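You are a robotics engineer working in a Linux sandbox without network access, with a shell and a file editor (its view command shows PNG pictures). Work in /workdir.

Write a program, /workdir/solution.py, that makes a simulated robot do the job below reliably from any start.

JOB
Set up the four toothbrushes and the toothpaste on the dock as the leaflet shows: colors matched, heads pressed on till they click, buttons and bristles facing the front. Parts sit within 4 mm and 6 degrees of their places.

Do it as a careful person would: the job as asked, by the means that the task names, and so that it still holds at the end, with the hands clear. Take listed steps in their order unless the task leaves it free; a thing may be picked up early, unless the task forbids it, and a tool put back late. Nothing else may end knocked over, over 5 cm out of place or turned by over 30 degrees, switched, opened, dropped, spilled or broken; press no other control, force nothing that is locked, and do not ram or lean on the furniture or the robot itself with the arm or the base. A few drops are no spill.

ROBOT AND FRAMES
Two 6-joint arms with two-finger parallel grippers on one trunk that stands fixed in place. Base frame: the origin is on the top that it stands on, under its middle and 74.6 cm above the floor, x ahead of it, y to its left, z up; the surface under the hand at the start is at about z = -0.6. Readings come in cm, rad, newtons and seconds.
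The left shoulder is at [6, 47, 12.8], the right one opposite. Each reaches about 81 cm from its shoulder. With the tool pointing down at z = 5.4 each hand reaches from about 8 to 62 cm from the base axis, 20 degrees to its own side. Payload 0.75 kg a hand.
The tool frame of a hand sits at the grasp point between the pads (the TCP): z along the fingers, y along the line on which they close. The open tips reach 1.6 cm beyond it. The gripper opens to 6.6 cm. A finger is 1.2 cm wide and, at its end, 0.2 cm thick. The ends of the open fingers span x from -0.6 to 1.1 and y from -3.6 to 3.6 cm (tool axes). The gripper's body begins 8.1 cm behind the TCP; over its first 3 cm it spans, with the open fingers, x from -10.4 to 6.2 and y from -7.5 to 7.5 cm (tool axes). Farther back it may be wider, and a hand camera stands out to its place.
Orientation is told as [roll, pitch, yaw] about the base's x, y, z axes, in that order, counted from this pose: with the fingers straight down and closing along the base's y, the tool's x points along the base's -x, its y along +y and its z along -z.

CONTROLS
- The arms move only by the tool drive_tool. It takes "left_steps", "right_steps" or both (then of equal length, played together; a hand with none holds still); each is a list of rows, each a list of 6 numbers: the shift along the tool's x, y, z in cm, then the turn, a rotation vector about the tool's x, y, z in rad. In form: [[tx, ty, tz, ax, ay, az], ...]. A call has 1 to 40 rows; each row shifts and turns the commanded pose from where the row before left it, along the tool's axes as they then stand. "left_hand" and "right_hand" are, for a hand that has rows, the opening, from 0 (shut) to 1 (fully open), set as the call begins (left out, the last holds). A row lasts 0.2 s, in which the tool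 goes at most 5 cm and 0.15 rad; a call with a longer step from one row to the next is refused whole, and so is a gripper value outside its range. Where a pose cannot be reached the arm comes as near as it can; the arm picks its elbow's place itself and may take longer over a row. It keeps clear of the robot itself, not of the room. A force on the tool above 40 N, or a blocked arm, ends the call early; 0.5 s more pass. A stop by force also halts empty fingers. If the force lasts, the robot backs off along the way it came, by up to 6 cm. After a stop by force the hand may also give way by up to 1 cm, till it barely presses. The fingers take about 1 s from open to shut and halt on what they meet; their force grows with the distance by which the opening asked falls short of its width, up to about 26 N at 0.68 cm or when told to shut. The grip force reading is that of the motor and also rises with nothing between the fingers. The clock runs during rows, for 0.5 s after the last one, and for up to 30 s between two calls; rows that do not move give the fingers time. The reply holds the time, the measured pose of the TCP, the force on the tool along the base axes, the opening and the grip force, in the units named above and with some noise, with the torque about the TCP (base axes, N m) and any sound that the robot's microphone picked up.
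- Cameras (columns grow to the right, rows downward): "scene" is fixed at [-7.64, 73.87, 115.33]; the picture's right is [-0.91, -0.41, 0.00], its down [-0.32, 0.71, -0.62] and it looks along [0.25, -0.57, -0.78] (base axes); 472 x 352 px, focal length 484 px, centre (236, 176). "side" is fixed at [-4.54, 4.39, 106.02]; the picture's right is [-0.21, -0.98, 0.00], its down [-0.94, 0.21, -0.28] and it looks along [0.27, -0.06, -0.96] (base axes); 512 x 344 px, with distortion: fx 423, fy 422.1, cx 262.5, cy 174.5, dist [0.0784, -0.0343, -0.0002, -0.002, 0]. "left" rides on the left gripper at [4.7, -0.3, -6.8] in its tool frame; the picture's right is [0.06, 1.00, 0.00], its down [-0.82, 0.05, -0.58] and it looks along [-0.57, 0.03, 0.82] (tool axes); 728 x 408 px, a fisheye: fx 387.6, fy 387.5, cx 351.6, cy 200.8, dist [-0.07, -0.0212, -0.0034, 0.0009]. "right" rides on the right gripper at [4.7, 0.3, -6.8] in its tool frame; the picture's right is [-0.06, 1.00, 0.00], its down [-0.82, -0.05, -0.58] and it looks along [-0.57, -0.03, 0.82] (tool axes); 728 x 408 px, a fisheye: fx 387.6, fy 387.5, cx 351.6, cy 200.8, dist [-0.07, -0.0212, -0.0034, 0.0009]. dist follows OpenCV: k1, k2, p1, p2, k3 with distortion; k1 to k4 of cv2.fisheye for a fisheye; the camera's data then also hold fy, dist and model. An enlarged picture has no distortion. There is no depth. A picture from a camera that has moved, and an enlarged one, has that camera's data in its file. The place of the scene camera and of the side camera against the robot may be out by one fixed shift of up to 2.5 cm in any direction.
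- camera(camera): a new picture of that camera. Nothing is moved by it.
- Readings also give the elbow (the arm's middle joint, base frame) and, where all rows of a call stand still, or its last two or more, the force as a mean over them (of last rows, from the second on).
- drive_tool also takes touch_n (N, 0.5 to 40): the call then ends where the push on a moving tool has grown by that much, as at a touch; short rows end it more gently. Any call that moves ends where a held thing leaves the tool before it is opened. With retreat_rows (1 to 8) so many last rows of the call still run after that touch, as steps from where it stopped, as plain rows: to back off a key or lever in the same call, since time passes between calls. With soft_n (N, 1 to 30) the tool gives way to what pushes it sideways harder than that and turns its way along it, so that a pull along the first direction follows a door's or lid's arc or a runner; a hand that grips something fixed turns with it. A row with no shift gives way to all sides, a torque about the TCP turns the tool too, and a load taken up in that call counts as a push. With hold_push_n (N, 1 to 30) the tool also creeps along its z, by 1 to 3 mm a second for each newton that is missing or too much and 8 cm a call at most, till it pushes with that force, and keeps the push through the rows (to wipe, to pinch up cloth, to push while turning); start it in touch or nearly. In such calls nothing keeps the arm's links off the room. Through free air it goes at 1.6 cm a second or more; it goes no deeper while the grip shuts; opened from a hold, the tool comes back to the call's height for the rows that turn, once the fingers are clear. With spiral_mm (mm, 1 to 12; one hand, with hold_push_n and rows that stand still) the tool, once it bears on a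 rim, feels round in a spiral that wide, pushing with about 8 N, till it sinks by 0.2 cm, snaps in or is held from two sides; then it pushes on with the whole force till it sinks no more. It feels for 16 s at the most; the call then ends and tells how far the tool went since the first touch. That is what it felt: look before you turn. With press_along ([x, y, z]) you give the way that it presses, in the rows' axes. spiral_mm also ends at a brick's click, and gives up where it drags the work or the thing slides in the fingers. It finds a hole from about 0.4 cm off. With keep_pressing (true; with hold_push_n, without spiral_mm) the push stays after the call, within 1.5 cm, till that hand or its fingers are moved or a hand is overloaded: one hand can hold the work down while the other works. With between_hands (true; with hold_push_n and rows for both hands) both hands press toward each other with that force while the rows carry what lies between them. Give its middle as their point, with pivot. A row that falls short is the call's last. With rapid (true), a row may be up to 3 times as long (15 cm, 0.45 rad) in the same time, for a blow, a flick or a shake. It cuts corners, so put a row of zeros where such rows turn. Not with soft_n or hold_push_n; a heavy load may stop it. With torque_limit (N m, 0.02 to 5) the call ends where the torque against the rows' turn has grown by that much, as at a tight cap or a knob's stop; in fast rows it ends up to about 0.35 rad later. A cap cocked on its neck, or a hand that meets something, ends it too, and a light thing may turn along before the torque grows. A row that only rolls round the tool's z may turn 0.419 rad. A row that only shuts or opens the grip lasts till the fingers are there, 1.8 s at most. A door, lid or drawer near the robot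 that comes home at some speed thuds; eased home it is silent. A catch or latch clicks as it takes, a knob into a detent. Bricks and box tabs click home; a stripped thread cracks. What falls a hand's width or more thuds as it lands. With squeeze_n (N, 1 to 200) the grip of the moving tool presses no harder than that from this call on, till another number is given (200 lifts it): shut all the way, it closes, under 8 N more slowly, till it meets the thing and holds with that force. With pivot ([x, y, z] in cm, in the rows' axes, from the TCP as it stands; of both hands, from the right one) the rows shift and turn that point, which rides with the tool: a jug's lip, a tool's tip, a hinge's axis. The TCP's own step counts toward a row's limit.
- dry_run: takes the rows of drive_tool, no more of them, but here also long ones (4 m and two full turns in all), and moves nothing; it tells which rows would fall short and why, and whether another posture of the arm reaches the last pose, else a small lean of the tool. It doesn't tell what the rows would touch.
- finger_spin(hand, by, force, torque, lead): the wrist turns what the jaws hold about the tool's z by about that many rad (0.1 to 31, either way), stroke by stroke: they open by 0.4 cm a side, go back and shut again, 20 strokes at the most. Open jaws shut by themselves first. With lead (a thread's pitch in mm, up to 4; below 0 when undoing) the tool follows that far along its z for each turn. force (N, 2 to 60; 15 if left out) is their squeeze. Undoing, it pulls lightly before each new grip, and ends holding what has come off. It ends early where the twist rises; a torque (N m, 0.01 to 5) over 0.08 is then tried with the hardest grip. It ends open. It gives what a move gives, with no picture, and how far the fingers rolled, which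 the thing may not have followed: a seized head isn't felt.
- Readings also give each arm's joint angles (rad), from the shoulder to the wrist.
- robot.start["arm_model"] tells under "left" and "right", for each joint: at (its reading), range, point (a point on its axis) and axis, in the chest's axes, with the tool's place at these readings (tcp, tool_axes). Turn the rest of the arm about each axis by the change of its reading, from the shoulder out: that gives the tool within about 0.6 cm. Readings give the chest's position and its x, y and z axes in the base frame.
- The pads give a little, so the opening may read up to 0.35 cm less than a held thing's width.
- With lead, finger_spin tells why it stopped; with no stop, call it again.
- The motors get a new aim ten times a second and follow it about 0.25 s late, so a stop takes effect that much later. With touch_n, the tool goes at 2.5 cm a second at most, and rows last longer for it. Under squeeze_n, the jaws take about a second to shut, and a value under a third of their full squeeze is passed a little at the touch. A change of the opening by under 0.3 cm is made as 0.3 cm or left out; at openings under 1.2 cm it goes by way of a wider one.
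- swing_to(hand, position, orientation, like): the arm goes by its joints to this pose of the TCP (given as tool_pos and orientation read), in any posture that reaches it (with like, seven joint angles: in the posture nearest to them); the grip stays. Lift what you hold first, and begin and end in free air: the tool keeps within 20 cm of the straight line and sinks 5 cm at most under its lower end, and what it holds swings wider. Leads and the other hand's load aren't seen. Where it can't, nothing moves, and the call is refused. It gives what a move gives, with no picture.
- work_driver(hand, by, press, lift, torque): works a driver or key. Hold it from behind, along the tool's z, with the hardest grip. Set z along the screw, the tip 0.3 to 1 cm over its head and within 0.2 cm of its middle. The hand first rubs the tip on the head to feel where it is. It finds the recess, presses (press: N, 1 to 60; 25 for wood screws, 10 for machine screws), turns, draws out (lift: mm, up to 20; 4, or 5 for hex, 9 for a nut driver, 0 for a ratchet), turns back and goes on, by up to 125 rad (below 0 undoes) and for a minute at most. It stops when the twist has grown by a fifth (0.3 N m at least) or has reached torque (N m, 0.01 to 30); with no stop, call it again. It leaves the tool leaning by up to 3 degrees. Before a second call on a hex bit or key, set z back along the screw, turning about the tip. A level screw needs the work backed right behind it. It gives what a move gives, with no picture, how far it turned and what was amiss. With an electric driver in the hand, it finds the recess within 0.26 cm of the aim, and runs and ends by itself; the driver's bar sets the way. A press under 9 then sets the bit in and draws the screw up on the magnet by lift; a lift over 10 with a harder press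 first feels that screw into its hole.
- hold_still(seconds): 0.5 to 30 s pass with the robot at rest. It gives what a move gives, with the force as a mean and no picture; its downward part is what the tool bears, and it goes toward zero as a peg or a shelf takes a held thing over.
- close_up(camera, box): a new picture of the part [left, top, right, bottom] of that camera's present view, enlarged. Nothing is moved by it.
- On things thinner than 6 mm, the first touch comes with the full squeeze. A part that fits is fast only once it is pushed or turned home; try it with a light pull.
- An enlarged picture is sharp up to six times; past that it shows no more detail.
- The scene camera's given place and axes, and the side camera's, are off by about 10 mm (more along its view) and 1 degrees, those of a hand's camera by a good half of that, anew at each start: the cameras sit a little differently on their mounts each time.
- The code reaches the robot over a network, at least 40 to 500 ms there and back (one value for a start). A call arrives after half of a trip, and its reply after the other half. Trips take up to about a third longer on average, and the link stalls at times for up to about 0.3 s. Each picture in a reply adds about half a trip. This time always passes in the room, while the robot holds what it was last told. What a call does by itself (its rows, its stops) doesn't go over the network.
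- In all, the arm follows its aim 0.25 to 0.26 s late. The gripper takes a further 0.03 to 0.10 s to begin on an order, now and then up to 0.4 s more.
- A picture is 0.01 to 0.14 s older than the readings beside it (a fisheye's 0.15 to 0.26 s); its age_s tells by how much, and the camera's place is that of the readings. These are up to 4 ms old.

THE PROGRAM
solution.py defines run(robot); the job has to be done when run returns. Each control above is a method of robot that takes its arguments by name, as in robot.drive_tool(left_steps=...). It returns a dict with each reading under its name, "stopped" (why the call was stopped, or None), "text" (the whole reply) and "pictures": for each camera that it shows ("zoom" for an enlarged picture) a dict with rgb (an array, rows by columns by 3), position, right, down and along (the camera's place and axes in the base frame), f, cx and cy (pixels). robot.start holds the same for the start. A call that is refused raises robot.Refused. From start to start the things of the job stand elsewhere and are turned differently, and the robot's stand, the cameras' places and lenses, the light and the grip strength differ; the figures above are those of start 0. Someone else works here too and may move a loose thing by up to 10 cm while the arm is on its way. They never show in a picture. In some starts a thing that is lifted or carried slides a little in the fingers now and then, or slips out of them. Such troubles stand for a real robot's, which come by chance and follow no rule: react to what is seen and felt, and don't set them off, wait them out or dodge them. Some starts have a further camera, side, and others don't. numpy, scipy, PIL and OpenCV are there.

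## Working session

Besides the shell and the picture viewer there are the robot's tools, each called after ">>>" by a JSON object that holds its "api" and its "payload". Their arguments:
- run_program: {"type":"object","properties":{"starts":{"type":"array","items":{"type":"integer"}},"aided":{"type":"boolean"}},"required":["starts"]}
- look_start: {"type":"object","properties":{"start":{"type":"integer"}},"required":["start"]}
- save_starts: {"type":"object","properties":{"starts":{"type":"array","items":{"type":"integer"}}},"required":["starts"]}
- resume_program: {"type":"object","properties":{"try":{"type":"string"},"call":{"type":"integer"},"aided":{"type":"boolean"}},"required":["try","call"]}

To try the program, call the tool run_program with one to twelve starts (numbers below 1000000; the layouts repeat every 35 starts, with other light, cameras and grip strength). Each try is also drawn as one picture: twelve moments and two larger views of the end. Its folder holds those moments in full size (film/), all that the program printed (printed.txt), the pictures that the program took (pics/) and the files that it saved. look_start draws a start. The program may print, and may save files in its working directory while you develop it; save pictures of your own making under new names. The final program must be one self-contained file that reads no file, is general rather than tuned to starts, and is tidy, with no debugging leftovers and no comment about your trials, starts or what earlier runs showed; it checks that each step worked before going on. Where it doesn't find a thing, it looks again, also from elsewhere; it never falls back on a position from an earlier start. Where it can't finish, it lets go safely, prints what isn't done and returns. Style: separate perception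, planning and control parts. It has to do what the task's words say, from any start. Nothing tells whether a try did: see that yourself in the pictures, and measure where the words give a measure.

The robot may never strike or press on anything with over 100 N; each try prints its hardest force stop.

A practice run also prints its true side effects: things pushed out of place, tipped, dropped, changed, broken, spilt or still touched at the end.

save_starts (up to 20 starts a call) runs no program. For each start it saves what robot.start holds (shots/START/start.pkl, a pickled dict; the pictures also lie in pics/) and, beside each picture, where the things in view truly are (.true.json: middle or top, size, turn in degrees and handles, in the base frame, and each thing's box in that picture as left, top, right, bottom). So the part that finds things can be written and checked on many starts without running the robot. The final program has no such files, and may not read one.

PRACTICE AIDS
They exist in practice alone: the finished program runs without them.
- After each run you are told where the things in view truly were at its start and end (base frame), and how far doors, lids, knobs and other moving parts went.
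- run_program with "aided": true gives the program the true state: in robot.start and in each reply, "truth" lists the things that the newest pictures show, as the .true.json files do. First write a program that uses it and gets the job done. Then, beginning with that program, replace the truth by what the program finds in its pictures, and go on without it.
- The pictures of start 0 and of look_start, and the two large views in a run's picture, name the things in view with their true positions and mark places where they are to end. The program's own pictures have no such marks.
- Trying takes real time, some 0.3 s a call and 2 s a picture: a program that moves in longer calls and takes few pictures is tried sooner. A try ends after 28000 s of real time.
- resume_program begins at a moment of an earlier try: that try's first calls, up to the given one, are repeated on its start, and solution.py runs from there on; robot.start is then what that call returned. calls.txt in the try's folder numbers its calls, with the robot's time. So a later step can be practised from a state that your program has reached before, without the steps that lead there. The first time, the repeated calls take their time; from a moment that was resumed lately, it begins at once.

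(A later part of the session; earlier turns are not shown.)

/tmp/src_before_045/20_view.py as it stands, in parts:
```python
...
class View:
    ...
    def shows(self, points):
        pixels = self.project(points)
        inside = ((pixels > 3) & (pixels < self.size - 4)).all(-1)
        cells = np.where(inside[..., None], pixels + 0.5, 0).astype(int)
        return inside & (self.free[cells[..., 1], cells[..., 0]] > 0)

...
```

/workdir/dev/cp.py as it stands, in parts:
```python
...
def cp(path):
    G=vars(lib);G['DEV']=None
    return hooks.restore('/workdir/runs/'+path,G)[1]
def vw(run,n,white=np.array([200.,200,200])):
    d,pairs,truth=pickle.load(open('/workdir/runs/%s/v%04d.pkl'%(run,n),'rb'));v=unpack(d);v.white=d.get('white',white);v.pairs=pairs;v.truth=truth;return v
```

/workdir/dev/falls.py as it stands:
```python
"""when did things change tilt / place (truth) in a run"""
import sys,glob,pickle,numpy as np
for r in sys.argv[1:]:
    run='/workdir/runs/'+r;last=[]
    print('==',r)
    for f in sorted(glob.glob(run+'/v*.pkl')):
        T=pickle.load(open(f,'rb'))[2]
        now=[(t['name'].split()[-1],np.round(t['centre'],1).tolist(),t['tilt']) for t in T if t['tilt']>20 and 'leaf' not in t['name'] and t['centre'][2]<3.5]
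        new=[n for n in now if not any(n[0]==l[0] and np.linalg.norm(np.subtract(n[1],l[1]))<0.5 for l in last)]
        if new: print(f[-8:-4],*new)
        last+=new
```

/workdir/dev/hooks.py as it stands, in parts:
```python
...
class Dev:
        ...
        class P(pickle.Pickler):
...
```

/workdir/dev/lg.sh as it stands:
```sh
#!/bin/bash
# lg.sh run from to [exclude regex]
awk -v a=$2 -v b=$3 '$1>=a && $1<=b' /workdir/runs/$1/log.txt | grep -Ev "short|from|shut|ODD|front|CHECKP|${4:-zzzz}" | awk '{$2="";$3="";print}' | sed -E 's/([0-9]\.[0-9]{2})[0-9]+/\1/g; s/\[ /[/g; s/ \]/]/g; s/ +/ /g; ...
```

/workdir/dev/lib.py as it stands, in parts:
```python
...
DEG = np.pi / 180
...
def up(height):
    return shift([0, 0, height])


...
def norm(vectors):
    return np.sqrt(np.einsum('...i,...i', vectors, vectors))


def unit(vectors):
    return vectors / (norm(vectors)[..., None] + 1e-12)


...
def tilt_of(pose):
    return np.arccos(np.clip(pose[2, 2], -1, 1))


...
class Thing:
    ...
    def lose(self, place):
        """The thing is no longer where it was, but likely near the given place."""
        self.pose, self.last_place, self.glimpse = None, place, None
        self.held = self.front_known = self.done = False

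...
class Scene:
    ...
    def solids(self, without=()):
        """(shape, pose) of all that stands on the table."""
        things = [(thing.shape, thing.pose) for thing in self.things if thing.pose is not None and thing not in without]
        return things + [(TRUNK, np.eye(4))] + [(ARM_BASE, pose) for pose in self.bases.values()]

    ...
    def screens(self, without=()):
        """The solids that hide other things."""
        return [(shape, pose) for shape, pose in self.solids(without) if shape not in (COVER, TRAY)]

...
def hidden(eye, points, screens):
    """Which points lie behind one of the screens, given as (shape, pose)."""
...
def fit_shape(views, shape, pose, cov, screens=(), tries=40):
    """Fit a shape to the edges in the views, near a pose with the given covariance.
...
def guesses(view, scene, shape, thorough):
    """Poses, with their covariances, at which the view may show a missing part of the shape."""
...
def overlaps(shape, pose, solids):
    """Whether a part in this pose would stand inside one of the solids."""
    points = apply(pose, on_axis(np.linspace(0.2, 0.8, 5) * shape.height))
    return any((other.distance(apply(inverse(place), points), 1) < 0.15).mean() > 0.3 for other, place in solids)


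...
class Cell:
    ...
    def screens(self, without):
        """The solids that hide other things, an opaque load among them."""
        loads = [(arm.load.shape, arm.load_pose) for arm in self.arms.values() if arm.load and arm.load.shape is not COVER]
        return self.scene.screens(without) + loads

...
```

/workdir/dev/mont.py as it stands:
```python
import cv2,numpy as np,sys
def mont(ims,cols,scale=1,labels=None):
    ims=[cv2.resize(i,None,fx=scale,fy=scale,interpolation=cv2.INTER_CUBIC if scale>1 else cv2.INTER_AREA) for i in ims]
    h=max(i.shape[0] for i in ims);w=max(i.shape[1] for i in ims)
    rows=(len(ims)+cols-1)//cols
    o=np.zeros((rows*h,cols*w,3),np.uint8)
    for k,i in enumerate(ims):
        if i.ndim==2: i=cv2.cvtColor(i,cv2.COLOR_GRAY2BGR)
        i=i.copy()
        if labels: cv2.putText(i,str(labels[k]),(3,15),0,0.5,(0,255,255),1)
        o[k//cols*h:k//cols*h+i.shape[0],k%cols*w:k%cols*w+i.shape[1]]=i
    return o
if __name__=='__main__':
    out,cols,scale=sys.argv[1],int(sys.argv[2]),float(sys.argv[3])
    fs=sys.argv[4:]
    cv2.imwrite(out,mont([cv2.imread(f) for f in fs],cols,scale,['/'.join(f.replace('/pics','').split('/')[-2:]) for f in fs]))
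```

>>> {"api": "run_program", "payload": {"starts": [8,32,22,23,27,12,34,60,65,41], "aided": true}}

```text
start 8: the program ran to its end; ended at 2065 s after 1172 calls; force stops 0; side effects: none; picture: runs/045_start8/film.png
truly, at the start (base frame, cm): charging dock middle [18.9, 11.2, 1.8], turned 109.0 degrees; toothbrush handle middle [0.2, 30.0, 7.2], turned -100.0 degrees; marker ring middle [34.3, -22.3, 1.4], turned -80.0 degrees; head cover middle [10.1, -0.1, 3.9], turned 1.0 degrees; toothbrush handle middle [2.4, 19.4, 7.2], turned -40.0 degrees; marker ring middle [32.5, -11.4, 1.4], turned -80.0 degrees; head cover middle [40.4, -24.5, 4.7], turned -173.0 degrees; toothbrush handle middle [14.8, 32.5, 7.2], turned -66.0 degrees; marker ring middle [35.2, -27.7, 1.4], turned -80.0 degrees; head cover middle [21.1, -25.8, 3.9], turned -158.0 degrees; toothbrush handle middle [6.7, 32.2, 7.2], turned -67.0 degrees; marker ring middle [33.4, -16.9, 1.4], turned -80.0 degrees; head cover middle [33.1, 1.4, 3.9], turned -145.0 degrees; toothpaste dispenser middle [4.8, 13.8, 6.8], turned -86.0 degrees; brush head middle [28.0, -17.8, 4.3], turned -80.0 degrees; brush head middle [21.2, -31.8, 0.4], turned 46.0 degrees
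truly, at the end (base frame, cm): charging dock middle [18.9, 11.2, 1.8], turned 108.0 degrees; toothbrush handle middle [22.9, -0.7, 8.6], turned 108.0 degrees; marker ring middle [22.9, -0.7, 13.6], turned 172.0 degrees; head cover middle [22.9, -0.7, 18.2], turned -24.0 degrees; toothbrush handle middle [21.0, 5.1, 8.6], turned 110.0 degrees; marker ring middle [21.0, 5.1, 13.6], turned -109.0 degrees; head cover middle [19.0, 10.7, 18.2], turned 70.0 degrees; toothbrush handle middle [19.1, 10.7, 8.6], turned 109.0 degrees; marker ring middle [19.1, 10.7, 13.6], turned -75.0 degrees; head cover middle [17.1, 16.4, 18.2], turned 77.0 degrees; toothbrush handle middle [17.1, 16.4, 8.6], turned 108.0 degrees; marker ring middle [17.1, 16.4, 13.6], turned -123.0 degrees; head cover middle [21.0, 5.1, 18.2], turned -86.0 degrees; toothpaste dispenser middle [15.0, 22.7, 8.2], turned -98.0 degrees; brush head middle [22.9, -0.7, 17.8], turned 110.0 degrees; brush head middle [21.0, 5.1, 17.8], turned 111.0 degrees
Trying anew: dropped blue ring
Trying anew: dropped pink head
Trying anew: something is in the way of the fingers
Trying anew: dropped clear cov
END

start 32: the program ran to its end; ended at 1538 s after 666 calls; force stops 0; side effects: none; picture: runs/045_start32/film.png
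truly, at the start (base frame, cm): charging dock middle [31.9, 12.0, 1.4], turned -140.0 degrees; toothbrush handle middle [27.2, 40.8, 6.8], turned -61.0 degrees; marker ring middle [31.1, -28.1, 1.1], turned -93.0 degrees; head cover middle [16.7, -17.1, 3.5], turned 24.0 degrees; toothbrush handle middle [33.0, 30.7, 6.8], turned -118.0 degrees; marker ring middle [31.6, -17.1, 1.1], turned -93.0 degrees; head cover middle [45.8, -26.5, 3.5], turned -146.0 degrees; toothbrush handle middle [45.3, 42.2, 6.8], turned -82.0 degrees; marker ring middle [30.8, -33.6, 1.1], turned -93.0 degrees; head cover middle [48.9, -9.3, 3.5], turned 21.0 degrees; toothbrush handle middle [52.8, 30.9, 6.8], turned -59.0 degrees; marker ring middle [31.4, -22.6, 1.1], turned -93.0 degrees; head cover middle [5.5, -32.7, 3.5], turned -86.0 degrees; toothpaste dispenser middle [23.6, 33.3, 6.4], turned -57.0 degrees; brush head middle [25.9, -22.3, 3.9], turned -93.0 degrees; brush head middle [25.4, -33.3, 3.9], turned -93.0 degrees
truly, at the end (base frame, cm): charging dock middle [31.9, 12.0, 1.4], turned -140.0 degrees; toothbrush handle middle [41.5, 20.1, 8.2], turned -141.0 degrees; marker ring middle [41.5, 20.1, 13.3], turned -4.0 degrees; head cover middle [16.7, -17.1, 3.5], turned 24.0 degrees; toothbrush handle middle [36.9, 16.2, 8.2], turned -140.0 degrees; marker ring middle [31.5, -17.6, 1.3], turned -89.0 degrees; head cover middle [45.8, -26.5, 3.5], turned -146.0 degrees; toothbrush handle middle [32.3, 12.4, 8.2], turned -141.0 degrees; marker ring middle [31.2, -18.6, 1.2], turned -81.0 degrees; head cover middle [48.9, -9.3, 3.5], turned 21.0 degrees; toothbrush handle middle [27.7, 8.5, 8.2], turned -139.0 degrees; marker ring middle [31.4, -22.6, 1.1], turned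 -93.0 degrees; head cover middle [5.5, -32.7, 3.5], turned -86.0 degrees; toothpaste dispenser middle [23.6, 33.3, 6.4], turned -57.0 degrees; brush head middle [25.9, -22.3, 3.9], turned -93.0 degrees; brush head middle [25.3, -33.3, 3.9], turned -93.0 degrees
Trying anew: dropped green han
Trying anew: the pink ring has moved
Trying anew: dropped green rin
step
    self.advance(part)
    ~~~~~~~~~~~~^^^^^^
  File "solution.py", line 2196, in advance
    self.search()
    ~~~~~~~~~~~^^
  File "solution.py", line 1777, in search
    raise Stuck('not found: ' + ', '.join(thing.name for thing in scene.uncertain()))
<run_path>.Stuck: not found: green ring

start 22: the program ran to its end; ended at 1602 s after 729 calls; force stops 0; side effects: none; picture: runs/045_start22/film.png
truly, at the start (base frame, cm): charging dock middle [33.4, -0.8, 1.9], turned -90.0 degrees; toothbrush handle middle [23.5, 29.9, 7.3], turned -103.0 degrees; marker ring middle [33.5, -33.2, 1.6], turned -91.0 degrees; head cover middle [43.7, -13.7, 4.0], turned 145.0 degrees; toothbrush handle middle [18.1, 11.0, 7.3], turned -81.0 degrees; marker ring middle [33.7, -22.2, 1.6], turned -91.0 degrees; head cover middle [15.1, -1.6, 4.0], turned -22.0 degrees; toothbrush handle middle [36.5, 35.9, 7.3], turned -100.0 degrees; marker ring middle [33.4, -38.6, 1.6], turned -91.0 degrees; head cover middle [48.6, -32.9, 4.0], turned 72.0 degrees; toothbrush handle middle [24.4, 19.5, 7.3], turned -114.0 degrees; marker ring middle [33.6, -27.7, 1.6], turned -91.0 degrees; head cover middle [15.3, -21.0, 4.0], turned 132.0 degrees; toothpaste dispenser middle [20.8, -2.8, 6.9], turned 14.0 degrees; brush head middle [28.1, -27.6, 4.4], turned -91.0 degrees; brush head middle [25.2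, -50.1, 0.6], turned -78.0 degrees
truly, at the end (base frame, cm): charging dock middle [33.4, -0.8, 1.9], turned -90.0 degrees; toothbrush handle middle [33.4, 11.7, 8.7], turned -89.0 degrees; marker ring middle [33.4, 11.7, 13.8], turned 167.0 degrees; head cover middle [43.7, -13.7, 4.0], turned 145.0 degrees; toothbrush handle middle [33.3, 5.7, 8.7], turned -89.0 degrees; marker ring middle [33.3, 5.6, 13.8], turned -161.0 degrees; head cover middle [15.1, -1.6, 4.0], turned -22.0 degrees; toothbrush handle middle [33.4, -0.3, 8.7], turned -89.0 degrees; marker ring middle [33.4, -0.3, 13.8], turned 179.0 degrees; head cover middle [48.6, -32.9, 4.0], turned 72.0 degrees; toothbrush handle middle [33.4, -6.3, 8.7], turned -90.0 degrees; marker ring middle [34.6, -9.2, 2.4], turned 69.0 degrees; head cover middle [15.3, -21.0, 4.0], turned 132.0 degrees; toothpaste dispenser middle [20.8, -2.8, 6.9], turned 14.0 degrees; brush head middle [28.1, -27.6, 4.4], turned -91.0 degrees; brush head middle [25.2, -50.1, 0.6], turned -78.0 degrees
Trying anew: dropped blue hand
Trying anew: dropped orange ri
tep
    self.advance(part)
    ~~~~~~~~~~~~^^^^^^
  File "solution.py", line 2196, in advance
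    self.search()
    ~~~~~~~~~~~^^
  File "solution.py", line 1777, in search
    raise Stuck('not found: ' + ', '.join(thing.name for thing in scene.uncertain()))
<run_path>.Stuck: not found: orange ring

start 23: the program ran to its end; ended at 2698 s after 1166 calls; force stops 0; side effects: none; picture: runs/045_start23/film.png
truly, at the start (base frame, cm): charging dock middle [37.1, 3.0, 1.3], turned 96.0 degrees; toothbrush handle middle [33.2, 24.0, 6.7], turned -56.0 degrees; marker ring middle [33.6, -34.0, 0.9], turned -105.0 degrees; head cover middle [14.5, -8.9, 3.4], turned -179.0 degrees; toothbrush handle middle [21.7, 22.7, 6.7], turned -118.0 degrees; marker ring middle [36.5, -23.4, 0.9], turned -105.0 degrees; head cover middle [17.7, -14.7, 3.4], turned -37.0 degrees; toothbrush handle middle [25.5, 32.5, 6.7], turned -76.0 degrees; marker ring middle [32.2, -39.4, 0.9], turned -105.0 degrees; head cover middle [48.4, -14.2, 3.4], turned -104.0 degrees; toothbrush handle middle [35.1, 33.8, 6.7], turned -102.0 degrees; marker ring middle [35.0, -28.7, 0.9], turned -105.0 degrees; head cover middle [52.0, -20.0, 3.4], turned 61.0 degrees; toothpaste dispenser middle [46.3, 17.5, 6.3], turned -3.0 degrees; brush head middle [29.7, -27.3, 3.8], turned -105.0 degrees; brush head middle [28.9, -35.9, 0.7], turned 51.0 degrees
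truly, at the end (base frame, cm): charging dock middle [37.1, 3.0, 1.3], turned 96.0 degrees; toothbrush handle middle [38.5, -9.4, 8.1], turned 97.0 degrees; marker ring middle [38.4, -9.4, 13.1], turned -122.0 degrees; head cover middle [14.5, -8.9, 3.4], turned -179.0 degrees; toothbrush handle middle [37.8, -3.5, 8.1], turned 96.0 degrees; marker ring middle [37.8, -3.5, 13.1], turned 131.0 degrees; head cover middle [17.7, -14.7, 3.4], turned -37.0 degrees; toothbrush handle middle [37.2, 2.5, 8.1], turned 93.0 degrees; marker ring middle [37.2, 2.5, 13.1], turned -87.0 degrees; head cover middle [48.4, -14.2, 3.4], turned -104.0 degrees; toothbrush handle middle [36.5, 8.5, 8.1], turned 98.0 degrees; marker ring middle [36.6, 8.5, 13.1], turned -160.0 degrees; head cover middle [52.0, -20.0, 3.4], turned 61.0 degrees; toothpaste dispenser middle [46.3, 17.5, 6.3], turned -3.0 degrees; brush head middle [29.5, -27.4, 3.8], turned -105.0 degrees; brush head middle [28.6, -36.6, 0.7], turned -99.0 degrees
Trying anew: dropped orange ha
Trying anew: dropped green rin
Trying anew: dropped green hea
step
    self.advance(part)
    ~~~~~~~~~~~~^^^^^^
  File "solution.py", line 2196, in advance
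    self.search()
    ~~~~~~~~~~~^^
  File "solution.py", line 1777, in search
    raise Stuck('not found: ' + ', '.join(thing.name for thing in scene.uncertain()))
<run_path>.Stuck: not found: green head

start 27: the program ran to its end; ended at 2161 s after 1151 calls; force stops 0; side effects: none; picture: runs/045_start27/film.png
truly, at the start (base frame, cm): charging dock middle [28.8, -1.7, 1.5], turned 103.0 degrees; toothbrush handle middle [19.4, 26.4, 6.9], turned -92.0 degrees; marker ring middle [38.3, -32.8, 1.1], turned -75.0 degrees; head cover middle [60.0, -20.1, 3.6], turned -33.0 degrees; toothbrush handle middle [9.1, 19.5, 6.9], turned -56.0 degrees; marker ring middle [35.5, -22.1, 1.1], turned -75.0 degrees; head cover middle [14.1, -4.9, 3.6], turned 4.0 degrees; toothbrush handle middle [19.8, 32.4, 6.9], turned -80.0 degrees; marker ring middle [39.7, -38.1, 1.1], turned -75.0 degrees; head cover middle [40.5, 2.1, 3.6], turned 151.0 degrees; toothbrush handle middle [26.1, 28.5, 6.9], turned -55.0 degrees; marker ring middle [36.9, -27.5, 1.1], turned -75.0 degrees; head cover middle [45.9, -49.6, 3.6], turned -108.0 degrees; toothpaste dispenser middle [36.9, 23.9, 6.5], turned 17.0 degrees; brush head middle [30.5, -24.7, 0.9], turned -137.0 degrees; brush head middle [34.4, -39.5, 4.0], turned -75.0 degrees
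truly, at the end (base frame, cm): charging dock middle [28.8, -1.7, 1.5], turned 103.0 degrees; toothbrush handle middle [31.6, -13.9, 8.3], turned 104.0 degrees; marker ring middle [31.7, -13.9, 13.3], turned -114.0 degrees; head cover middle [27.6, 3.7, 17.9], turned -86.0 degrees; toothbrush handle middle [30.3, -8.0, 8.3], turned 103.0 degrees; marker ring middle [30.3, -8.0, 13.3], turned -113.0 degrees; head cover middle [30.3, -8.0, 17.9], turned -44.0 degrees; toothbrush handle middle [29.0, -2.2, 8.3], turned 103.0 degrees; marker ring middle [29.0, -2.2, 13.3], turned -108.0 degrees; head cover middle [31.6, -13.9, 17.9], turned 132.0 degrees; toothbrush handle middle [27.6, 3.7, 8.3], turned 100.0 degrees; marker ring middle [27.7, 3.7, 13.3], turned 176.0 degrees; head cover middle [29.0, -2.2, 17.9], turned -113.0 degrees; toothpaste dispenser middle [26.1, 10.2, 7.9], turned -1.0 degrees; brush head middle [31.6, -13.9, 17.5], turned 103.0 degrees; brush head middle [30.3, -8.0, 17.5], turned 103.0 degrees
Trying anew: dropped green rin
Trying anew: dropped green hea
END

start 12: the program ran to its end; ended at 1669 s after 997 calls; force stops 0; side effects: none; picture: runs/045_start12/film.png
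truly, at the start (base frame, cm): charging dock middle [23.7, 4.2, 1.2], turned -47.0 degrees; toothbrush handle middle [34.0, 23.0, 6.6], turned -140.0 degrees; marker ring middle [19.8, -29.3, 0.9], turned -103.0 degrees; head cover middle [5.2, -21.0, 3.3], turned 141.0 degrees; toothbrush handle middle [29.1, 32.4, 6.6], turned -78.0 degrees; marker ring middle [22.3, -18.6, 0.9], turned -103.0 degrees; head cover middle [47.3, -29.1, 3.3], turned -44.0 degrees; toothbrush handle middle [44.4, 27.1, 6.6], turned -75.0 degrees; marker ring middle [18.5, -34.7, 0.9], turned -103.0 degrees; head cover middle [34.3, -26.5, 3.3], turned 98.0 degrees; toothbrush handle middle [42.0, 17.6, 6.6], turned -91.0 degrees; marker ring middle [21.0, -24.0, 0.9], turned -103.0 degrees; head cover middle [22.3, -11.9, 3.3], turned 130.0 degrees; toothpaste dispenser middle [31.0, 40.2, 6.2], turned -95.0 degrees; brush head middle [17.1, -21.3, 0.7], turned -12.0 degrees; brush head middle [13.1, -33.4, 3.7], turned -103.0 degrees
truly, at the end (base frame, cm): charging dock middle [23.7, 4.2, 1.2], turned -47.0 degrees; toothbrush handle middle [15.1, 13.3, 8.0], turned -48.0 degrees; marker ring middle [15.1, 13.2, 13.1], turned 7.0 degrees; head cover middle [15.2, 13.3, 17.6], turned 161.0 degrees; toothbrush handle middle [19.2, 9.0, 8.0], turned -47.0 degrees; marker ring middle [19.1, 8.9, 13.1], turned -118.0 degrees; head cover middle [27.5, 0.3, 17.6], turned -49.0 degrees; toothbrush handle middle [23.3, 4.5, 8.0], turned -49.0 degrees; marker ring middle [23.3, 4.5, 13.1], turned -161.0 degrees; head cover middle [23.3, 4.6, 17.6], turned 45.0 degrees; toothbrush handle middle [27.4, 0.2, 8.0], turned -45.0 degrees; marker ring middle [27.5, 0.2, 13.1], turned -178.0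 degrees; head cover middle [19.2, 9.0, 17.6], turned 84.0 degrees; toothpaste dispenser middle [32.0, -4.6, 7.6], turned -155.0 degrees; brush head middle [15.1, 13.3, 17.2], turned -47.0 degrees; brush head middle [19.2, 9.0, 17.2], turned -46.0 degrees
Trying anew: dropped orange ha
Trying anew: dropped blue ring
Trying anew: dropped orange he
Trying anew: dropped teal toot
END

start 34: the program ran to its end; ended at 2637 s after 1144 calls; force stops 0; side effects: none; picture: runs/045_start34/film.png
truly, at the start (base frame, cm): charging dock middle [30.1, 7.9, 1.3], turned 96.0 degrees; toothbrush handle middle [11.9, 32.3, 6.7], turned -84.0 degrees; marker ring middle [36.9, -32.8, 0.9], turned -86.0 degrees; head cover middle [41.5, 15.4, 3.4], turned -112.0 degrees; toothbrush handle middle [15.4, 27.0, 6.7], turned -56.0 degrees; marker ring middle [36.3, -21.8, 0.9], turned -86.0 degrees; head cover middle [41.4, -8.1, 3.4], turned 101.0 degrees; toothbrush handle middle [21.8, 30.8, 6.7], turned -91.0 degrees; marker ring middle [37.3, -38.3, 0.9], turned -86.0 degrees; head cover middle [53.8, -25.9, 3.4], turned -37.0 degrees; toothbrush handle middle [27.6, 29.0, 6.7], turned -115.0 degrees; marker ring middle [36.6, -27.3, 0.9], turned -86.0 degrees; head cover middle [10.2, -26.6, 3.4], turned 150.0 degrees; toothpaste dispenser middle [49.2, 26.5, 6.3], turned 115.0 degrees; brush head middle [31.1, -27.7, 3.8], turned -86.0 degrees; brush head middle [32.9, -41.6, 0.4], turned -27.0 degrees
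truly, at the end (base frame, cm): charging dock middle [30.1, 7.9, 1.3], turned 96.0 degrees; toothbrush handle middle [31.4, -4.6, 8.1], turned 97.0 degrees; marker ring middle [31.4, -4.6, 13.1], turned 11.0 degrees; head cover middle [30.8, 1.4, 17.7], turned -84.0 degrees; toothbrush handle middle [30.8, 1.5, 8.1], turned 94.0 degrees; marker ring middle [30.9, 1.5, 13.1], turned -16.0 degrees; head cover middle [31.3, -4.6, 17.7], turned 79.0 degrees; toothbrush handle middle [30.2, 7.4, 8.1], turned 94.0 degrees; marker ring middle [30.3, 7.4, 13.1], turned -130.0 degrees; head cover middle [30.2, 7.4, 17.7], turned -70.0 degrees; toothbrush handle middle [29.6, 13.4, 8.1], turned 95.0 degrees; marker ring middle [29.7, 13.4, 13.1], turned 160.0 degrees; head cover middle [29.6, 13.4, 17.7], turned 117.0 degrees; toothpaste dispenser middle [28.9, 20.0, 7.7], turned 100.0 degrees; brush head middle [31.4, -4.6, 17.3], turned 97.0 degrees; brush head middle [30.8, 1.5, 17.3], turned 94.0 degrees
Trying anew: dropped blue hand
Trying anew: dropped blue ring
Trying anew: dropped green hea
Trying anew: no posture serves
END

start 60: the program ran to its end; ended at 1943 s after 938 calls; force stops 0; side effects: none; picture: runs/045_start60/film.png
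truly, at the start (base frame, cm): charging dock middle [29.9, 17.5, 2.0], turned -8.0 degrees; toothbrush handle middle [23.4, 43.6, 7.4], turned -80.0 degrees; marker ring middle [28.6, -26.8, 1.7], turned -93.0 degrees; head cover middle [43.2, -7.6, 4.1], turned 42.0 degrees; toothbrush handle middle [25.0, 36.4, 7.4], turned -125.0 degrees; marker ring middle [29.2, -15.9, 1.7], turned -93.0 degrees; head cover middle [32.8, -2.5, 4.1], turned 102.0 degrees; toothbrush handle middle [44.1, 35.8, 7.4], turned -65.0 degrees; marker ring middle [28.2, -32.3, 1.7], turned -93.0 degrees; head cover middle [14.9, -21.6, 4.1], turned 32.0 degrees; toothbrush handle middle [23.3, 30.3, 7.4], turned -71.0 degrees; marker ring middle [28.9, -21.3, 1.7], turned -93.0 degrees; head cover middle [7.9, -20.6, 4.1], turned -120.0 degrees; toothpaste dispenser middle [20.1, 46.5, 7.0], turned -121.0 degrees; brush head middle [23.3, -16.7, 1.5], turned -164.0 degrees; brush head middle [22.8, -32.0, 4.5], turned -93.0 degrees
truly, at the end (base frame, cm): charging dock middle [29.9, 17.5, 2.0], turned -8.0 degrees; toothbrush handle middle [17.5, 19.2, 8.8], turned -7.0 degrees; marker ring middle [17.5, 19.2, 13.9], turned -122.0 degrees; head cover middle [23.5, 18.4, 18.4], turned -12.0 degrees; toothbrush handle middle [23.5, 18.4, 8.8], turned -8.0 degrees; marker ring middle [23.5, 18.3, 13.9], turned -150.0 degrees; head cover middle [17.5, 19.2, 18.4], turned -3.0 degrees; toothbrush handle middle [29.4, 17.5, 8.8], turned -8.0 degrees; marker ring middle [29.4, 17.5, 13.9], turned -131.0 degrees; head cover middle [29.4, 17.6, 18.4], turned 27.0 degrees; toothbrush handle middle [35.3, 16.7, 8.8], turned -6.0 degrees; marker ring middle [35.3, 16.7, 13.9], turned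 -139.0 degrees; head cover middle [35.3, 16.7, 18.4], turned -126.0 degrees; toothpaste dispenser middle [42.0, 15.8, 8.4], turned 2.0 degrees; brush head middle [17.5, 19.2, 18.0], turned -4.0 degrees; brush head middle [23.5, 18.4, 18.1], turned -8.0 degrees
Trying anew: the left arm cannot go straight there
Trying anew: the blue head is not where it was
Trying anew: dropped green hea
Trying anew: the clear cover did not go home
END

start 65: the program ran to its end; ended at 1785 s after 1097 calls; force stops 0; side effects: none; picture: runs/045_start65/film.png
truly, at the start (base frame, cm): charging dock middle [34.2, 2.7, 1.3], turned -96.0 degrees; toothbrush handle middle [24.3, 29.8, 6.7], turned -89.0 degrees; marker ring middle [25.8, -31.0, 0.9], turned -93.0 degrees; head cover middle [40.6, -11.8, 3.4], turned -1.0 degrees; toothbrush handle middle [29.2, 24.3, 6.7], turned -100.0 degrees; marker ring middle [26.3, -20.0, 0.9], turned -93.0 degrees; head cover middle [19.3, 0.5, 3.4], turned 48.0 degrees; toothbrush handle middle [53.2, 31.8, 6.7], turned -73.0 degrees; marker ring middle [25.5, -36.5, 0.9], turned -93.0 degrees; head cover middle [41.9, -24.0, 3.4], turned 21.0 degrees; toothbrush handle middle [35.7, 28.3, 6.7], turned -132.0 degrees; marker ring middle [26.1, -25.5, 0.9], turned -93.0 degrees; head cover middle [42.6, -35.2, 3.4], turned -35.0 degrees; toothpaste dispenser middle [21.7, 16.4, 6.3], turned 41.0 degrees; brush head middle [21.9, -25.8, 0.7], turned 108.0 degrees; brush head middle [18.7, -42.4, 0.3], turned -61.0 degrees
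truly, at the end (base frame, cm): charging dock middle [34.2, 2.6, 1.3], turned -96.0 degrees; toothbrush handle middle [35.5, 15.1, 8.1], turned -95.0 degrees; marker ring middle [35.4, 15.1, 13.1], turned 178.0 degrees; head cover middle [33.7, -2.7, 17.7], turned -13.0 degrees; toothbrush handle middle [34.9, 9.1, 8.1], turned -97.0 degrees; marker ring middle [34.9, 9.1, 13.1], turned -178.0 degrees; head cover middle [35.5, 15.1, 17.7], turned 139.0 degrees; toothbrush handle middle [34.2, 3.1, 8.1], turned -92.0 degrees; marker ring middle [34.2, 3.1, 13.1], turned -166.0 degrees; head cover middle [34.8, 9.2, 17.7], turned -73.0 degrees; toothbrush handle middle [33.7, -2.8, 8.1], turned -95.0 degrees; marker ring middle [33.7, -2.8, 13.1], turned 150.0 degrees; head cover middle [34.1, 3.1, 17.7], turned -3.0 degrees; toothpaste dispenser middle [33.0, -9.5, 7.7], turned 66.0 degrees; brush head middle [35.5, 15.1, 17.3], turned -96.0 degrees; brush head middle [34.9, 9.1, 17.3], turned -98.0 degrees
Trying anew: dropped green han
Trying anew: no clear path
Trying anew: no clear path
Trying anew: dropped blue ring
Trying anew: dropped pink head
Trying anew: the fingers missed the pink head
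Trying anew: dropped orange he
Trying anew: dropped clear cov
Trying anew: the clear cover did not go home
END

start 41: the program ran to its end; ended at 1999 s after 1132 calls; force stops 0; side effects: none; picture: runs/045_start41/film.png
truly, at the start (base frame, cm): charging dock middle [30.3, -9.9, 1.5], turned -67.0 degrees; toothbrush handle middle [10.6, 9.4, 6.9], turned -70.0 degrees; marker ring middle [37.6, -43.0, 1.2], turned -80.0 degrees; head cover middle [6.8, -29.7, 3.6], turned -158.0 degrees; toothbrush handle middle [15.8, 3.2, 6.9], turned -69.0 degrees; marker ring middle [35.8, -32.1, 1.2], turned -80.0 degrees; head cover middle [52.6, -23.2, 3.6], turned -170.0 degrees; toothbrush handle middle [15.5, 13.4, 6.9], turned -96.0 degrees; marker ring middle [38.6, -48.4, 1.2], turned -80.0 degrees; head cover middle [24.1, -55.9, 3.6], turned 75.0 degrees; toothbrush handle middle [24.7, 19.3, 6.9], turned -118.0 degrees; marker ring middle [36.7, -37.5, 1.2], turned -80.0 degrees; head cover middle [54.4, -45.0, 3.6], turned -174.0 degrees; toothpaste dispenser middle [44.3, -3.3, 6.5], turned -55.0 degrees; brush head middle [32.9, -37.7, 1.0], turned 170.0 degrees; brush head middle [40.7, -59.6, 0.2], turned -1.0 degrees
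truly, at the end (base frame, cm): charging dock middle [30.3, -9.9, 1.5], turned -67.0 degrees; toothbrush handle middle [25.4, 1.7, 8.3], turned -67.0 degrees; marker ring middle [25.4, 1.6, 13.4], turned 82.0 degrees; head cover middle [25.4, 1.7, 17.9], turned 100.0 degrees; toothbrush handle middle [27.8, -3.8, 8.3], turned -67.0 degrees; marker ring middle [27.8, -3.8, 13.4], turned -89.0 degrees; head cover middle [27.8, -3.8, 17.9], turned -144.0 degrees; toothbrush handle middle [30.2, -9.5, 8.3], turned -67.0 degrees; marker ring middle [30.2, -9.5, 13.4], turned 115.0 degrees; head cover middle [32.4, -14.9, 17.9], turned -92.0 degrees; toothbrush handle middle [32.4, -14.9, 8.3], turned -68.0 degrees; marker ring middle [32.4, -14.8, 13.4], turned -111.0 degrees; head cover middle [30.1, -9.4, 17.9], turned -91.0 degrees; toothpaste dispenser middle [35.1, -21.2, 7.9], turned -32.0 degrees; brush head middle [25.4, 1.7, 17.6], turned -69.0 degrees; brush head middle [27.8, -3.8, 17.5], turned -67.0 degrees
Trying anew: dropped green han
Trying anew: dropped green rin
Trying anew: dropped green hea
END
```

```bash
cd /workdir; python3 dev/falls.py 045_start32 045_start22; grep FORCED runs/045_start{32,22,23}/log.txt | cut -c10-; ls runs/045_start23/film; python3 - <<'E'
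import cv2,glob,numpy as np
ims=[cv2.imread(sorted(glob.glob('/workdir/runs/045_start%d/film/*.png'%n))[-1]) for n in (32,22,23)]
print(ims[0].shape)
cv2.imwrite('/workdir/view/a.png',np.hstack([cv2.resize(i,None,fx=1.3,fy=1.3,interpolation=cv2.INTER_CUBIC) for i in ims]))
E
```

```text
== 045_start32
0183 ('handle', [35.9, 41.1, 0.8], 90)
0368 ('ring', [31.5, -17.6, 1.3], 41) ('ring', [31.2, -18.6, 1.2], 40)
== 045_start22
0046 ('head', [25.2, -50.1, 0.6], 94)
0236 ('handle', [17.5, 22.1, 1.3], 90)
0380 ('ring', [34.6, -9.2, 2.4], 136)
start32/log.txt: 178  369.6    49 FORCED DROP green handle [40.605 32.065  8.575]
start32/log.txt: 363  747.0    68 FORCED DROP green ring [ 31.2   -17.961  15.076]
start22/log.txt: 231  415.0    43 FORCED DROP blue handle [23.659 29.464  7.66 ]
start22/log.txt: 374  696.0    60 FORCED DROP orange ring [ 33.763 -11.087  18.403]
start23/log.txt: 263  561.5    49 FORCED DROP orange handle [35.003 34.42   9.564]
start23/log.txt: 366  772.6    62 FORCED DROP green ring [ 32.258 -39.195   8.836]
start23/log.txt: 794 1796.6   149 FORCED DROP green head [ 31.029 -22.158  12.693]
00_0s.png
01_50s.png
02_133s.png
03_220s.png
04_362s.png
05_695s.png
06_865s.png
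07_1192s.png
08_1474s.png
09_1814s.png
10_2484s.png
11_2698s.png
(400, 640, 3)
```

View /workdir/view/a.png

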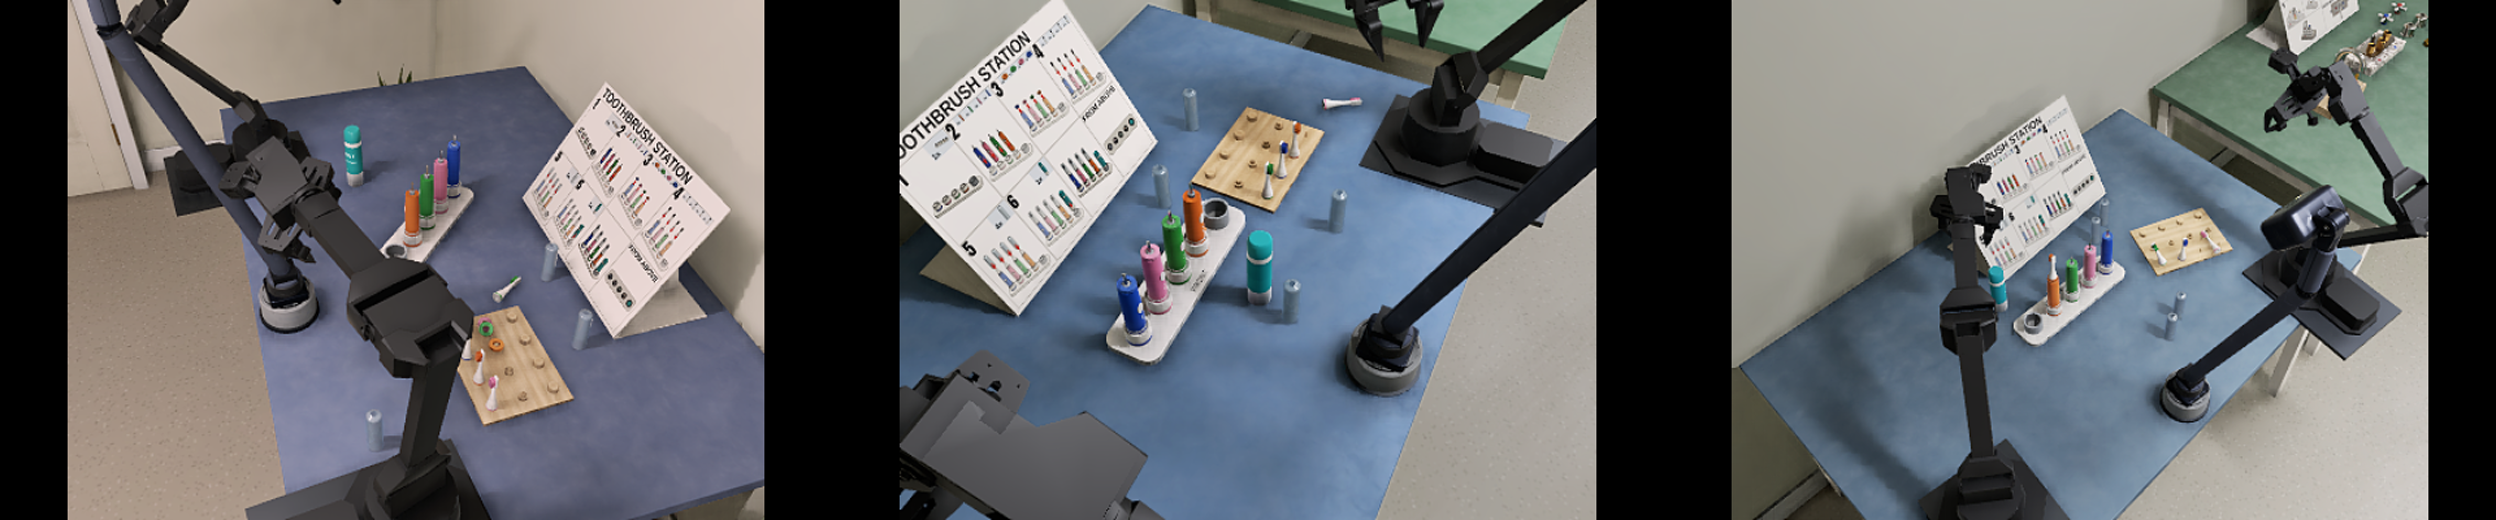

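```bash
cd /workdir; bash dev/lg.sh 045_start23 366 640 | grep -vE "None|clear" | head -24; echo; bash dev/lg.sh 045_start23 794 830 | head -22; echo;  bash dev/lg.sh 045_start32 340 400 | head -40; python3 dev/mont.py view/a.png 4 0.6 $(ls runs/045_start23/v0{79,80}*guess* | head -4) $(ls runs/045_start23/v03[67]*guess* | head -2) $(ls runs/045_start32/v03[67]*search* | head -1) $(ls runs/045_start22/v03[789]*search* | head -1)
```

```text
366 FORCED DROP green ring [32.25 -39.19 8.83]
368 SETBACK dropped green rin
386 guess ring False .86 .72 1.0 blue [17.70 -37.56 .89]
389 guess ring False .80 .85 1.0 blue [33.76 -33.97 1.36]
394 confirm blue ring .70 1.0 [.20 .21 -.03] | T [-.12 -.21 .02] tilt 0
573 guess ring False .81 .63 1.0 orange [30.91 -17.40 1.49]
611 guess ring False .68 .69 1.0 green [61.50 -65.23 1.30]
616 confirm green ring .12 1.0 [.05 .01 -.33]
637 guess ring False .81 .80 1.0 green [32.71 -39.13 1.74]
640 confirm green ring .79 1.0 [.01 .05 -.12] | T [.03 -.17 .02] tilt 42

794 FORCED DROP green head [31.02 -22.15 12.69]
796 SETBACK dropped green hea
800 guess head True .52 .27 1.0 None [27.09 -14.85 1.80]
801 guess head True .54 .26 1.0 None [27.05 -14.77 1.87]
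804 guess head True .55 .25 1.0 None [28.02 -16.27 -.19]
805 guess head True .53 .30 1.0 None [44.22 -22.47 1.67]
806 guess head True .55 .31 1.0 None [15.43 -36.96 3.03]
807 guess head True .58 .26 1.0 None [28.82 -17.01 1.22]
810 guess head True .53 .27 .89 None [11.50 -36.56 1.60]
813 guess head True .54 .30 1.0 None [16.22 -37.43 2.61]
814 guess head True .59 .33 1.0 None [14.49 -34.29 4.28]
815 guess head True .54 .32 1.0 None [16.25 -37.00 3.03]
822 guess head True .53 .31 1.0 None [44.81 -23.47 1.65]
823 guess head True .59 .21 1.0 None [42.90 -12.56 3.53]
828 guess head False .58 .35 1.0 None [31.90 -21.63 .88]
829 guess head True .52 .32 1.0 None [28.95 -19.49 2.95]
830 guess head True .52 .32 1.0 None [38.82 -17.00 .69]

342 refit blue handle .89 .31 [.00 -.00 .00] tilt .3 | T [-.05 .08 -.09] tilt 0 dyaw -.3
342 refit blue ring .75 .92 [.01 .04 .02] tilt .1 | T [-.07 . -.03] tilt 0
342 DONE blue ring [-.08 -.06 .02 .00 -.00 -2.26] None
345 refit orange ring .83 1.0 [-.00 -.06 -.08] tilt .5 | T [-.1 -.05 -.06] tilt 0
345 refit blue head .77 1.0 [-.04 .1 -.07] tilt .4 | T [.03 -.15 -.17] tilt 0 dyaw -93.6
345 refit green head .85 1.0 [-.03 .29 -.23] tilt 92.5
345 refit wood tray .90 .79 [-.02 -.06 .01] tilt .0
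346 refit pink ring .69 1.0 [-.01 -.24 .16] tilt .5 | T [-.14 .02 -.22] tilt 0
346 PICK pink ring .83 left 1 pitch 44.96 [31.05 -17.20 3.47] [-1.28 .92 .97 .59 .58 -.73]
349 refit pink ring .54 1.0 [-.03 -.03 -.17] tilt .4 | T [-.11 .06 -.04] tilt 0
349 SETBACK the pink ring has moved
352 refit orange ring .80 .52 [-.03 .19 .01] tilt 1.1 | T [-.06 -.24 -.07] tilt 0
352 refit pink head .82 .51 [-.03 .09 -.03] tilt .2 | T [-.1 -.15 -.25] tilt 0 dyaw -93.6
352 refit orange head .0 .0 [. . .] tilt .0
352 refit wood tray .83 .47 [-.01 .08 -.01] tilt .1
353 refit green ring .69 1.0 [-.02 .00 .00] tilt .2 | T [-.14 -.01 -.33] tilt 0
353 PICK green ring .72 right 1 pitch 45.06 [30.34 -34.16 3.59] [.00 .19 2.32 .81 1.08 -2.46]
356 refit green ring .67 1.0 [.02 -.06 -.07] tilt .1 | T [-.17 .06 -.26] tilt 0
358 at [-.02 -.08 .02 -. .00 .00] [3.0, -1.2, 3.3]
361 hold .73 .81 2.46 [.00 -.00 -.05 .00 .00 -.00] | T [-.17 .15 -.3] tilt 0
363 FORCED DROP green ring [31.2 -17.96 15.07]
365 SETBACK dropped green rin
369 guess ring False .65 .43 .74 None [30.47 -18.67 .81]
370 guess ring False .83 .48 .76 None [30.44 -18.48 .73]
373 guess ring False .54 .19 1.0 None [36.1 -33.94 .62]
374 guess ring False .53 .33 1.0 None [36.15 -28.98 .67]
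379 guess ring False .55 .29 1.0 None [36.40 -28.77 1.74]
380 guess ring False .6 .25 1.0 None [36.48 -23.24 1.96]
385 guess ring False .53 .27 .76 None [36.53 -23.39 .56]
386 guess ring False .55 .32 .76 None [36.43 -23.27 .68]
394 guess ring False .52 .26 1.0 None [36.59 -28.58 .16]
395 guess ring False .53 .23 1.0 None [36.26 -33.98 .84]
396 guess ring False .58 .20 1.0 None [36.99 -28.28 .61]ls: cannot access 'runs/045_start23/v079*guess*': No such file or directory
```

View /workdir/view/a.png

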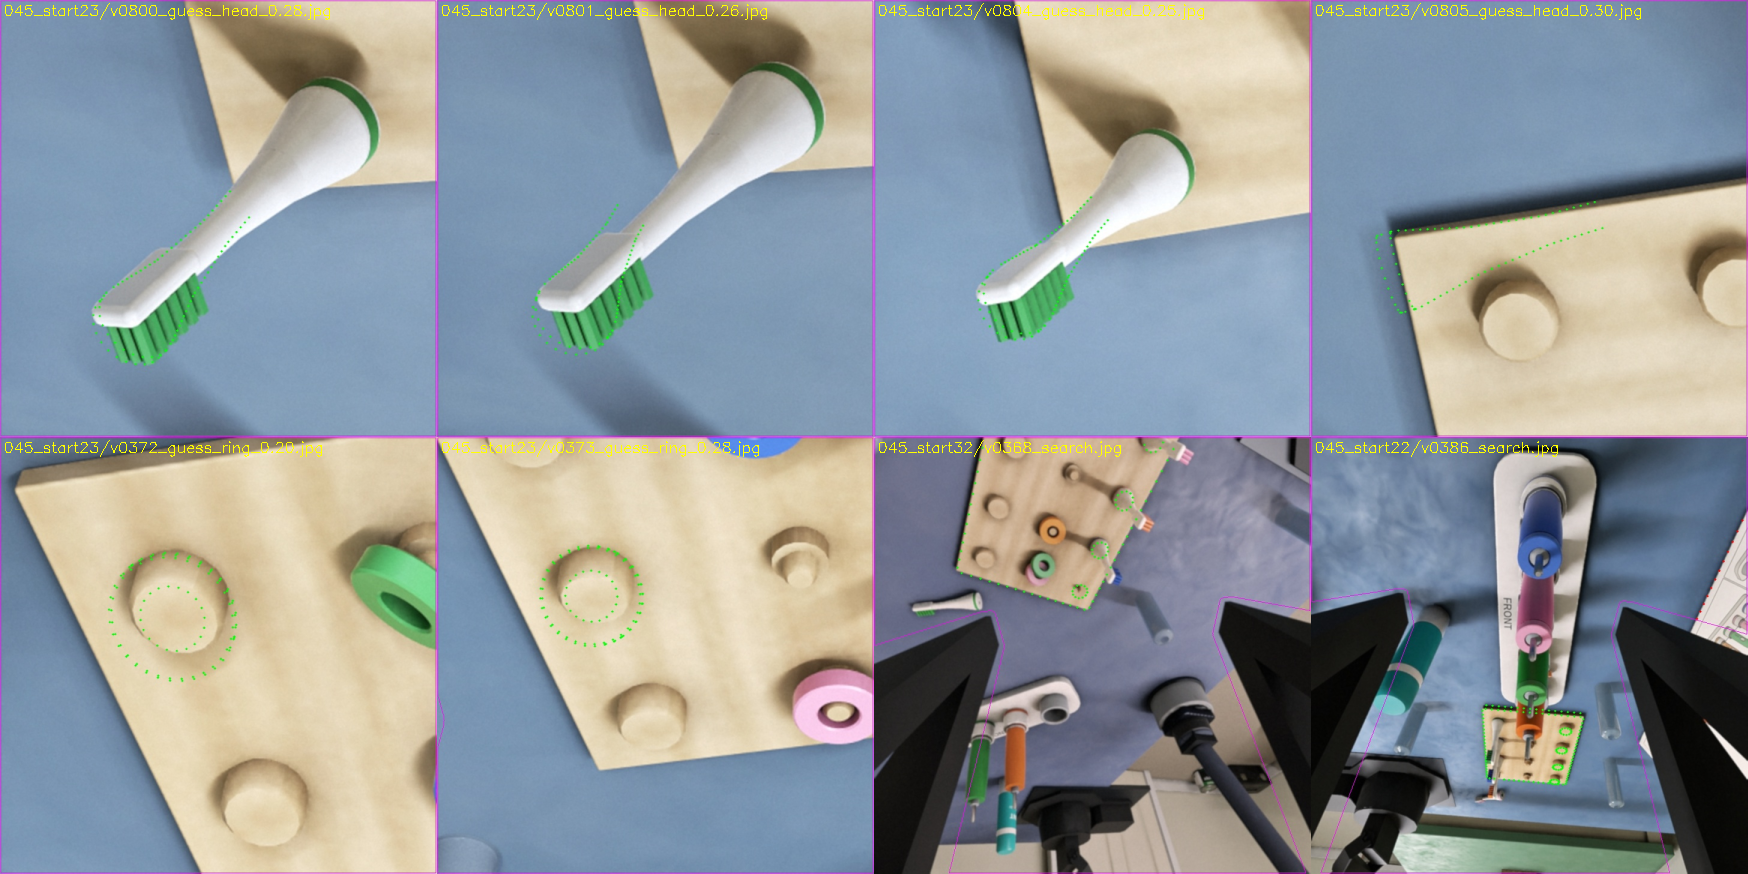

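```bash
cd /workdir; sed -n 1,104p src/20_view.py | grep -n -A14 -E "def cue|def tints|^TINTS" | head -50; cd dev; ls ../runs/045_start23/cp*; cat > t.py <<'E'
from cp import *
def test(run,cpn,name,first,last,P=None,axis=None):
    c=cp('%s/cp%04d.pkl'%(run,cpn));part=[p for p in c.scene.parts if p.name==name][0];part.lose(part.middle);shape=part.shape;k=0
    for f in sorted(glob.glob('/workdir/runs/%s/v*_search.jpg'%run)):
        n=int(f.split('/v')[-1][:4])
        if not first<n<last: continue
        v=vw(run,n)
        if not (v.shows(P)&~hidden(v.eye,P,c.scene.screens()))[0]: continue
        o=[]
        for pose,cov in guesses(v,c.scene,shape,True):
            if norm((pose@up(shape.height/2))[:3,3]-P[0])>2: continue
            r=fit_shape([v],shape,pose,cov,c.scene.screens(),tries=16);o.append('%.2f/%.0f%s'%(r.score,tilt_of(r.pose)/DEG,'O'*overlaps(shape,pose,c.scene.solids([c.scene.tray]))))
        print(n,'d %.0f facing %.2f'%(norm(v.eye-P[0]),unit(v.eye-P[0])@axis),*o,end='; ')
pose=vw('045_start23',640).pairs[0][1]
test('045_start23',int(sys.argv[1]),'green ring',366,641,(pose@up(.35))[None,:3,3],pose[:3,2])
E
python3 t.py $(ls ../runs/045_start23/cp03* | tail -1 | sed -E 's/.*cp0*([0-9]+).pkl/\1/')
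```

```text
6:TINTS = {'blue': (-0.4, 0.7), 'pink': (0.26, 0.08), 'green': (-0.56, -0.5), 'orange': (0.44, -0.6),
7-         'teal': (-1.1, 0.03), 'wood': (0.08, -0.17)}
8-
9-
10-class View:
11-    """An undistorted picture with its camera's pose and the colour that white has in that camera.
12-
13-    `free` marks the pixels that the fingers leave."""
14-
15-    def __init__(self, picture, pose, white):
16-        self.white = white
17-        light = cv2.GaussianBlur(np.square(picture['rgb'], dtype=np.float32), (0, 0), 0.8)
18-        self.rgb = np.rint(np.sqrt(light)).astype(np.uint8)
19-        self.f = picture['f']
20-        self.centre = np.array([picture['cx'], picture['cy']]) - 0.5
--
67:    def tints(self, rgb):
68-        levels = self.levels(rgb)
69-        return levels[..., ::2] - levels[..., 1:2]
70-
71:    def cue(self, colour):
72-        """How well each pixel goes with a colour, from 0 to 1."""
73-        if colour == 'white':
74-            red, green, blue = np.moveaxis(self.levels(self.rgb), 2, 0)
75-            return np.clip(0.5 * np.minimum(np.minimum(red, green), blue) - 1.8 - np.abs(blue - red), 0, 1)
76-        tint, tints = np.float32(TINTS[colour]), self.tints(self.rgb)
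77-        along, aside = tints @ tint / (tint @ tint), tints @ (tint[::-1] * np.float32([1, -1])) / (tint @ tint)
78-        return np.clip(np.minimum(along, 1) - np.maximum(np.abs(aside) - 0.2 * along, 0), 0, 1)
79-
80-    @cached_property
81-    def grain(self):
82-        """Each pixel's edge as a complex number: its strength (0 to 1), at twice the angle at which it runs."""
83-        logs = cv2.GaussianBlur(np.log(self.rgb + np.float32(30)), (0, 0), 1)
84-        x, y = cv2.Sobel(logs, -1, 1, 0), cv2.Sobel(logs, -1, 0, 1)
85-        field = cv2.GaussianBlur(np.dstack([(y * y - x * x).sum(2), -2 * (x * y).sum(2)]), (0, 0), 1.4)
../runs/045_start23/cp0138.pkl
../runs/045_start23/cp0178.pkl
../runs/045_start23/cp0211.pkl
../runs/045_start23/cp0247.pkl
../runs/045_start23/cp0328.pkl
../runs/045_start23/cp0354.pkl
../runs/045_start23/cp0668.pkl
../runs/045_start23/cp0692.pkl
../runs/045_start23/cp0717.pkl
../runs/045_start23/cp0780.pkl
371 d 36 facing 0.33; 375 d 37 facing 0.25; 377 d 39 facing 0.49; 381 d 45 facing 0.34 0.40/3 0.50/28; 383 d 44 facing 0.61; 393 d 51 facing 0.11 0.39/3; 410 d 46 facing 0.53 0.52/7 0.55/23; 417 d 77 facing 0.17; 423 d 70 facing 0.62; 429 d 79 facing 0.59; 434 d 48 facing 0.05; 437 d 84 facing 0.26; 465 d 54 facing -0.07; 467 d 47 facing 0.58 0.42/6 0.48/32; 483 d 94 facing 0.25; 486 d 48 facing 0.16 0.38/2 0.40/26; 492 d 51 facing 0.42; 508 d 72 facing 0.45; 517 d 34 facing 0.74 0.64/3 0.74/46; 529 d 59 facing -0.18; 547 d 40 facing 0.48 0.54/3 0.61/21; 560 d 113 facing 0.42; 566 d 77 facing 0.14; 590 d 35 facing 0.46 0.58/3 0.66/22; 595 d 53 facing -0.02; 599 d 81 facing 0.61; 632 d 65 facing 0.32; 635 d 35 facing 0.90 0.54/3 0.83/41; 639 d 39 facing 0.62 0.57/6 0.67/22; 
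```

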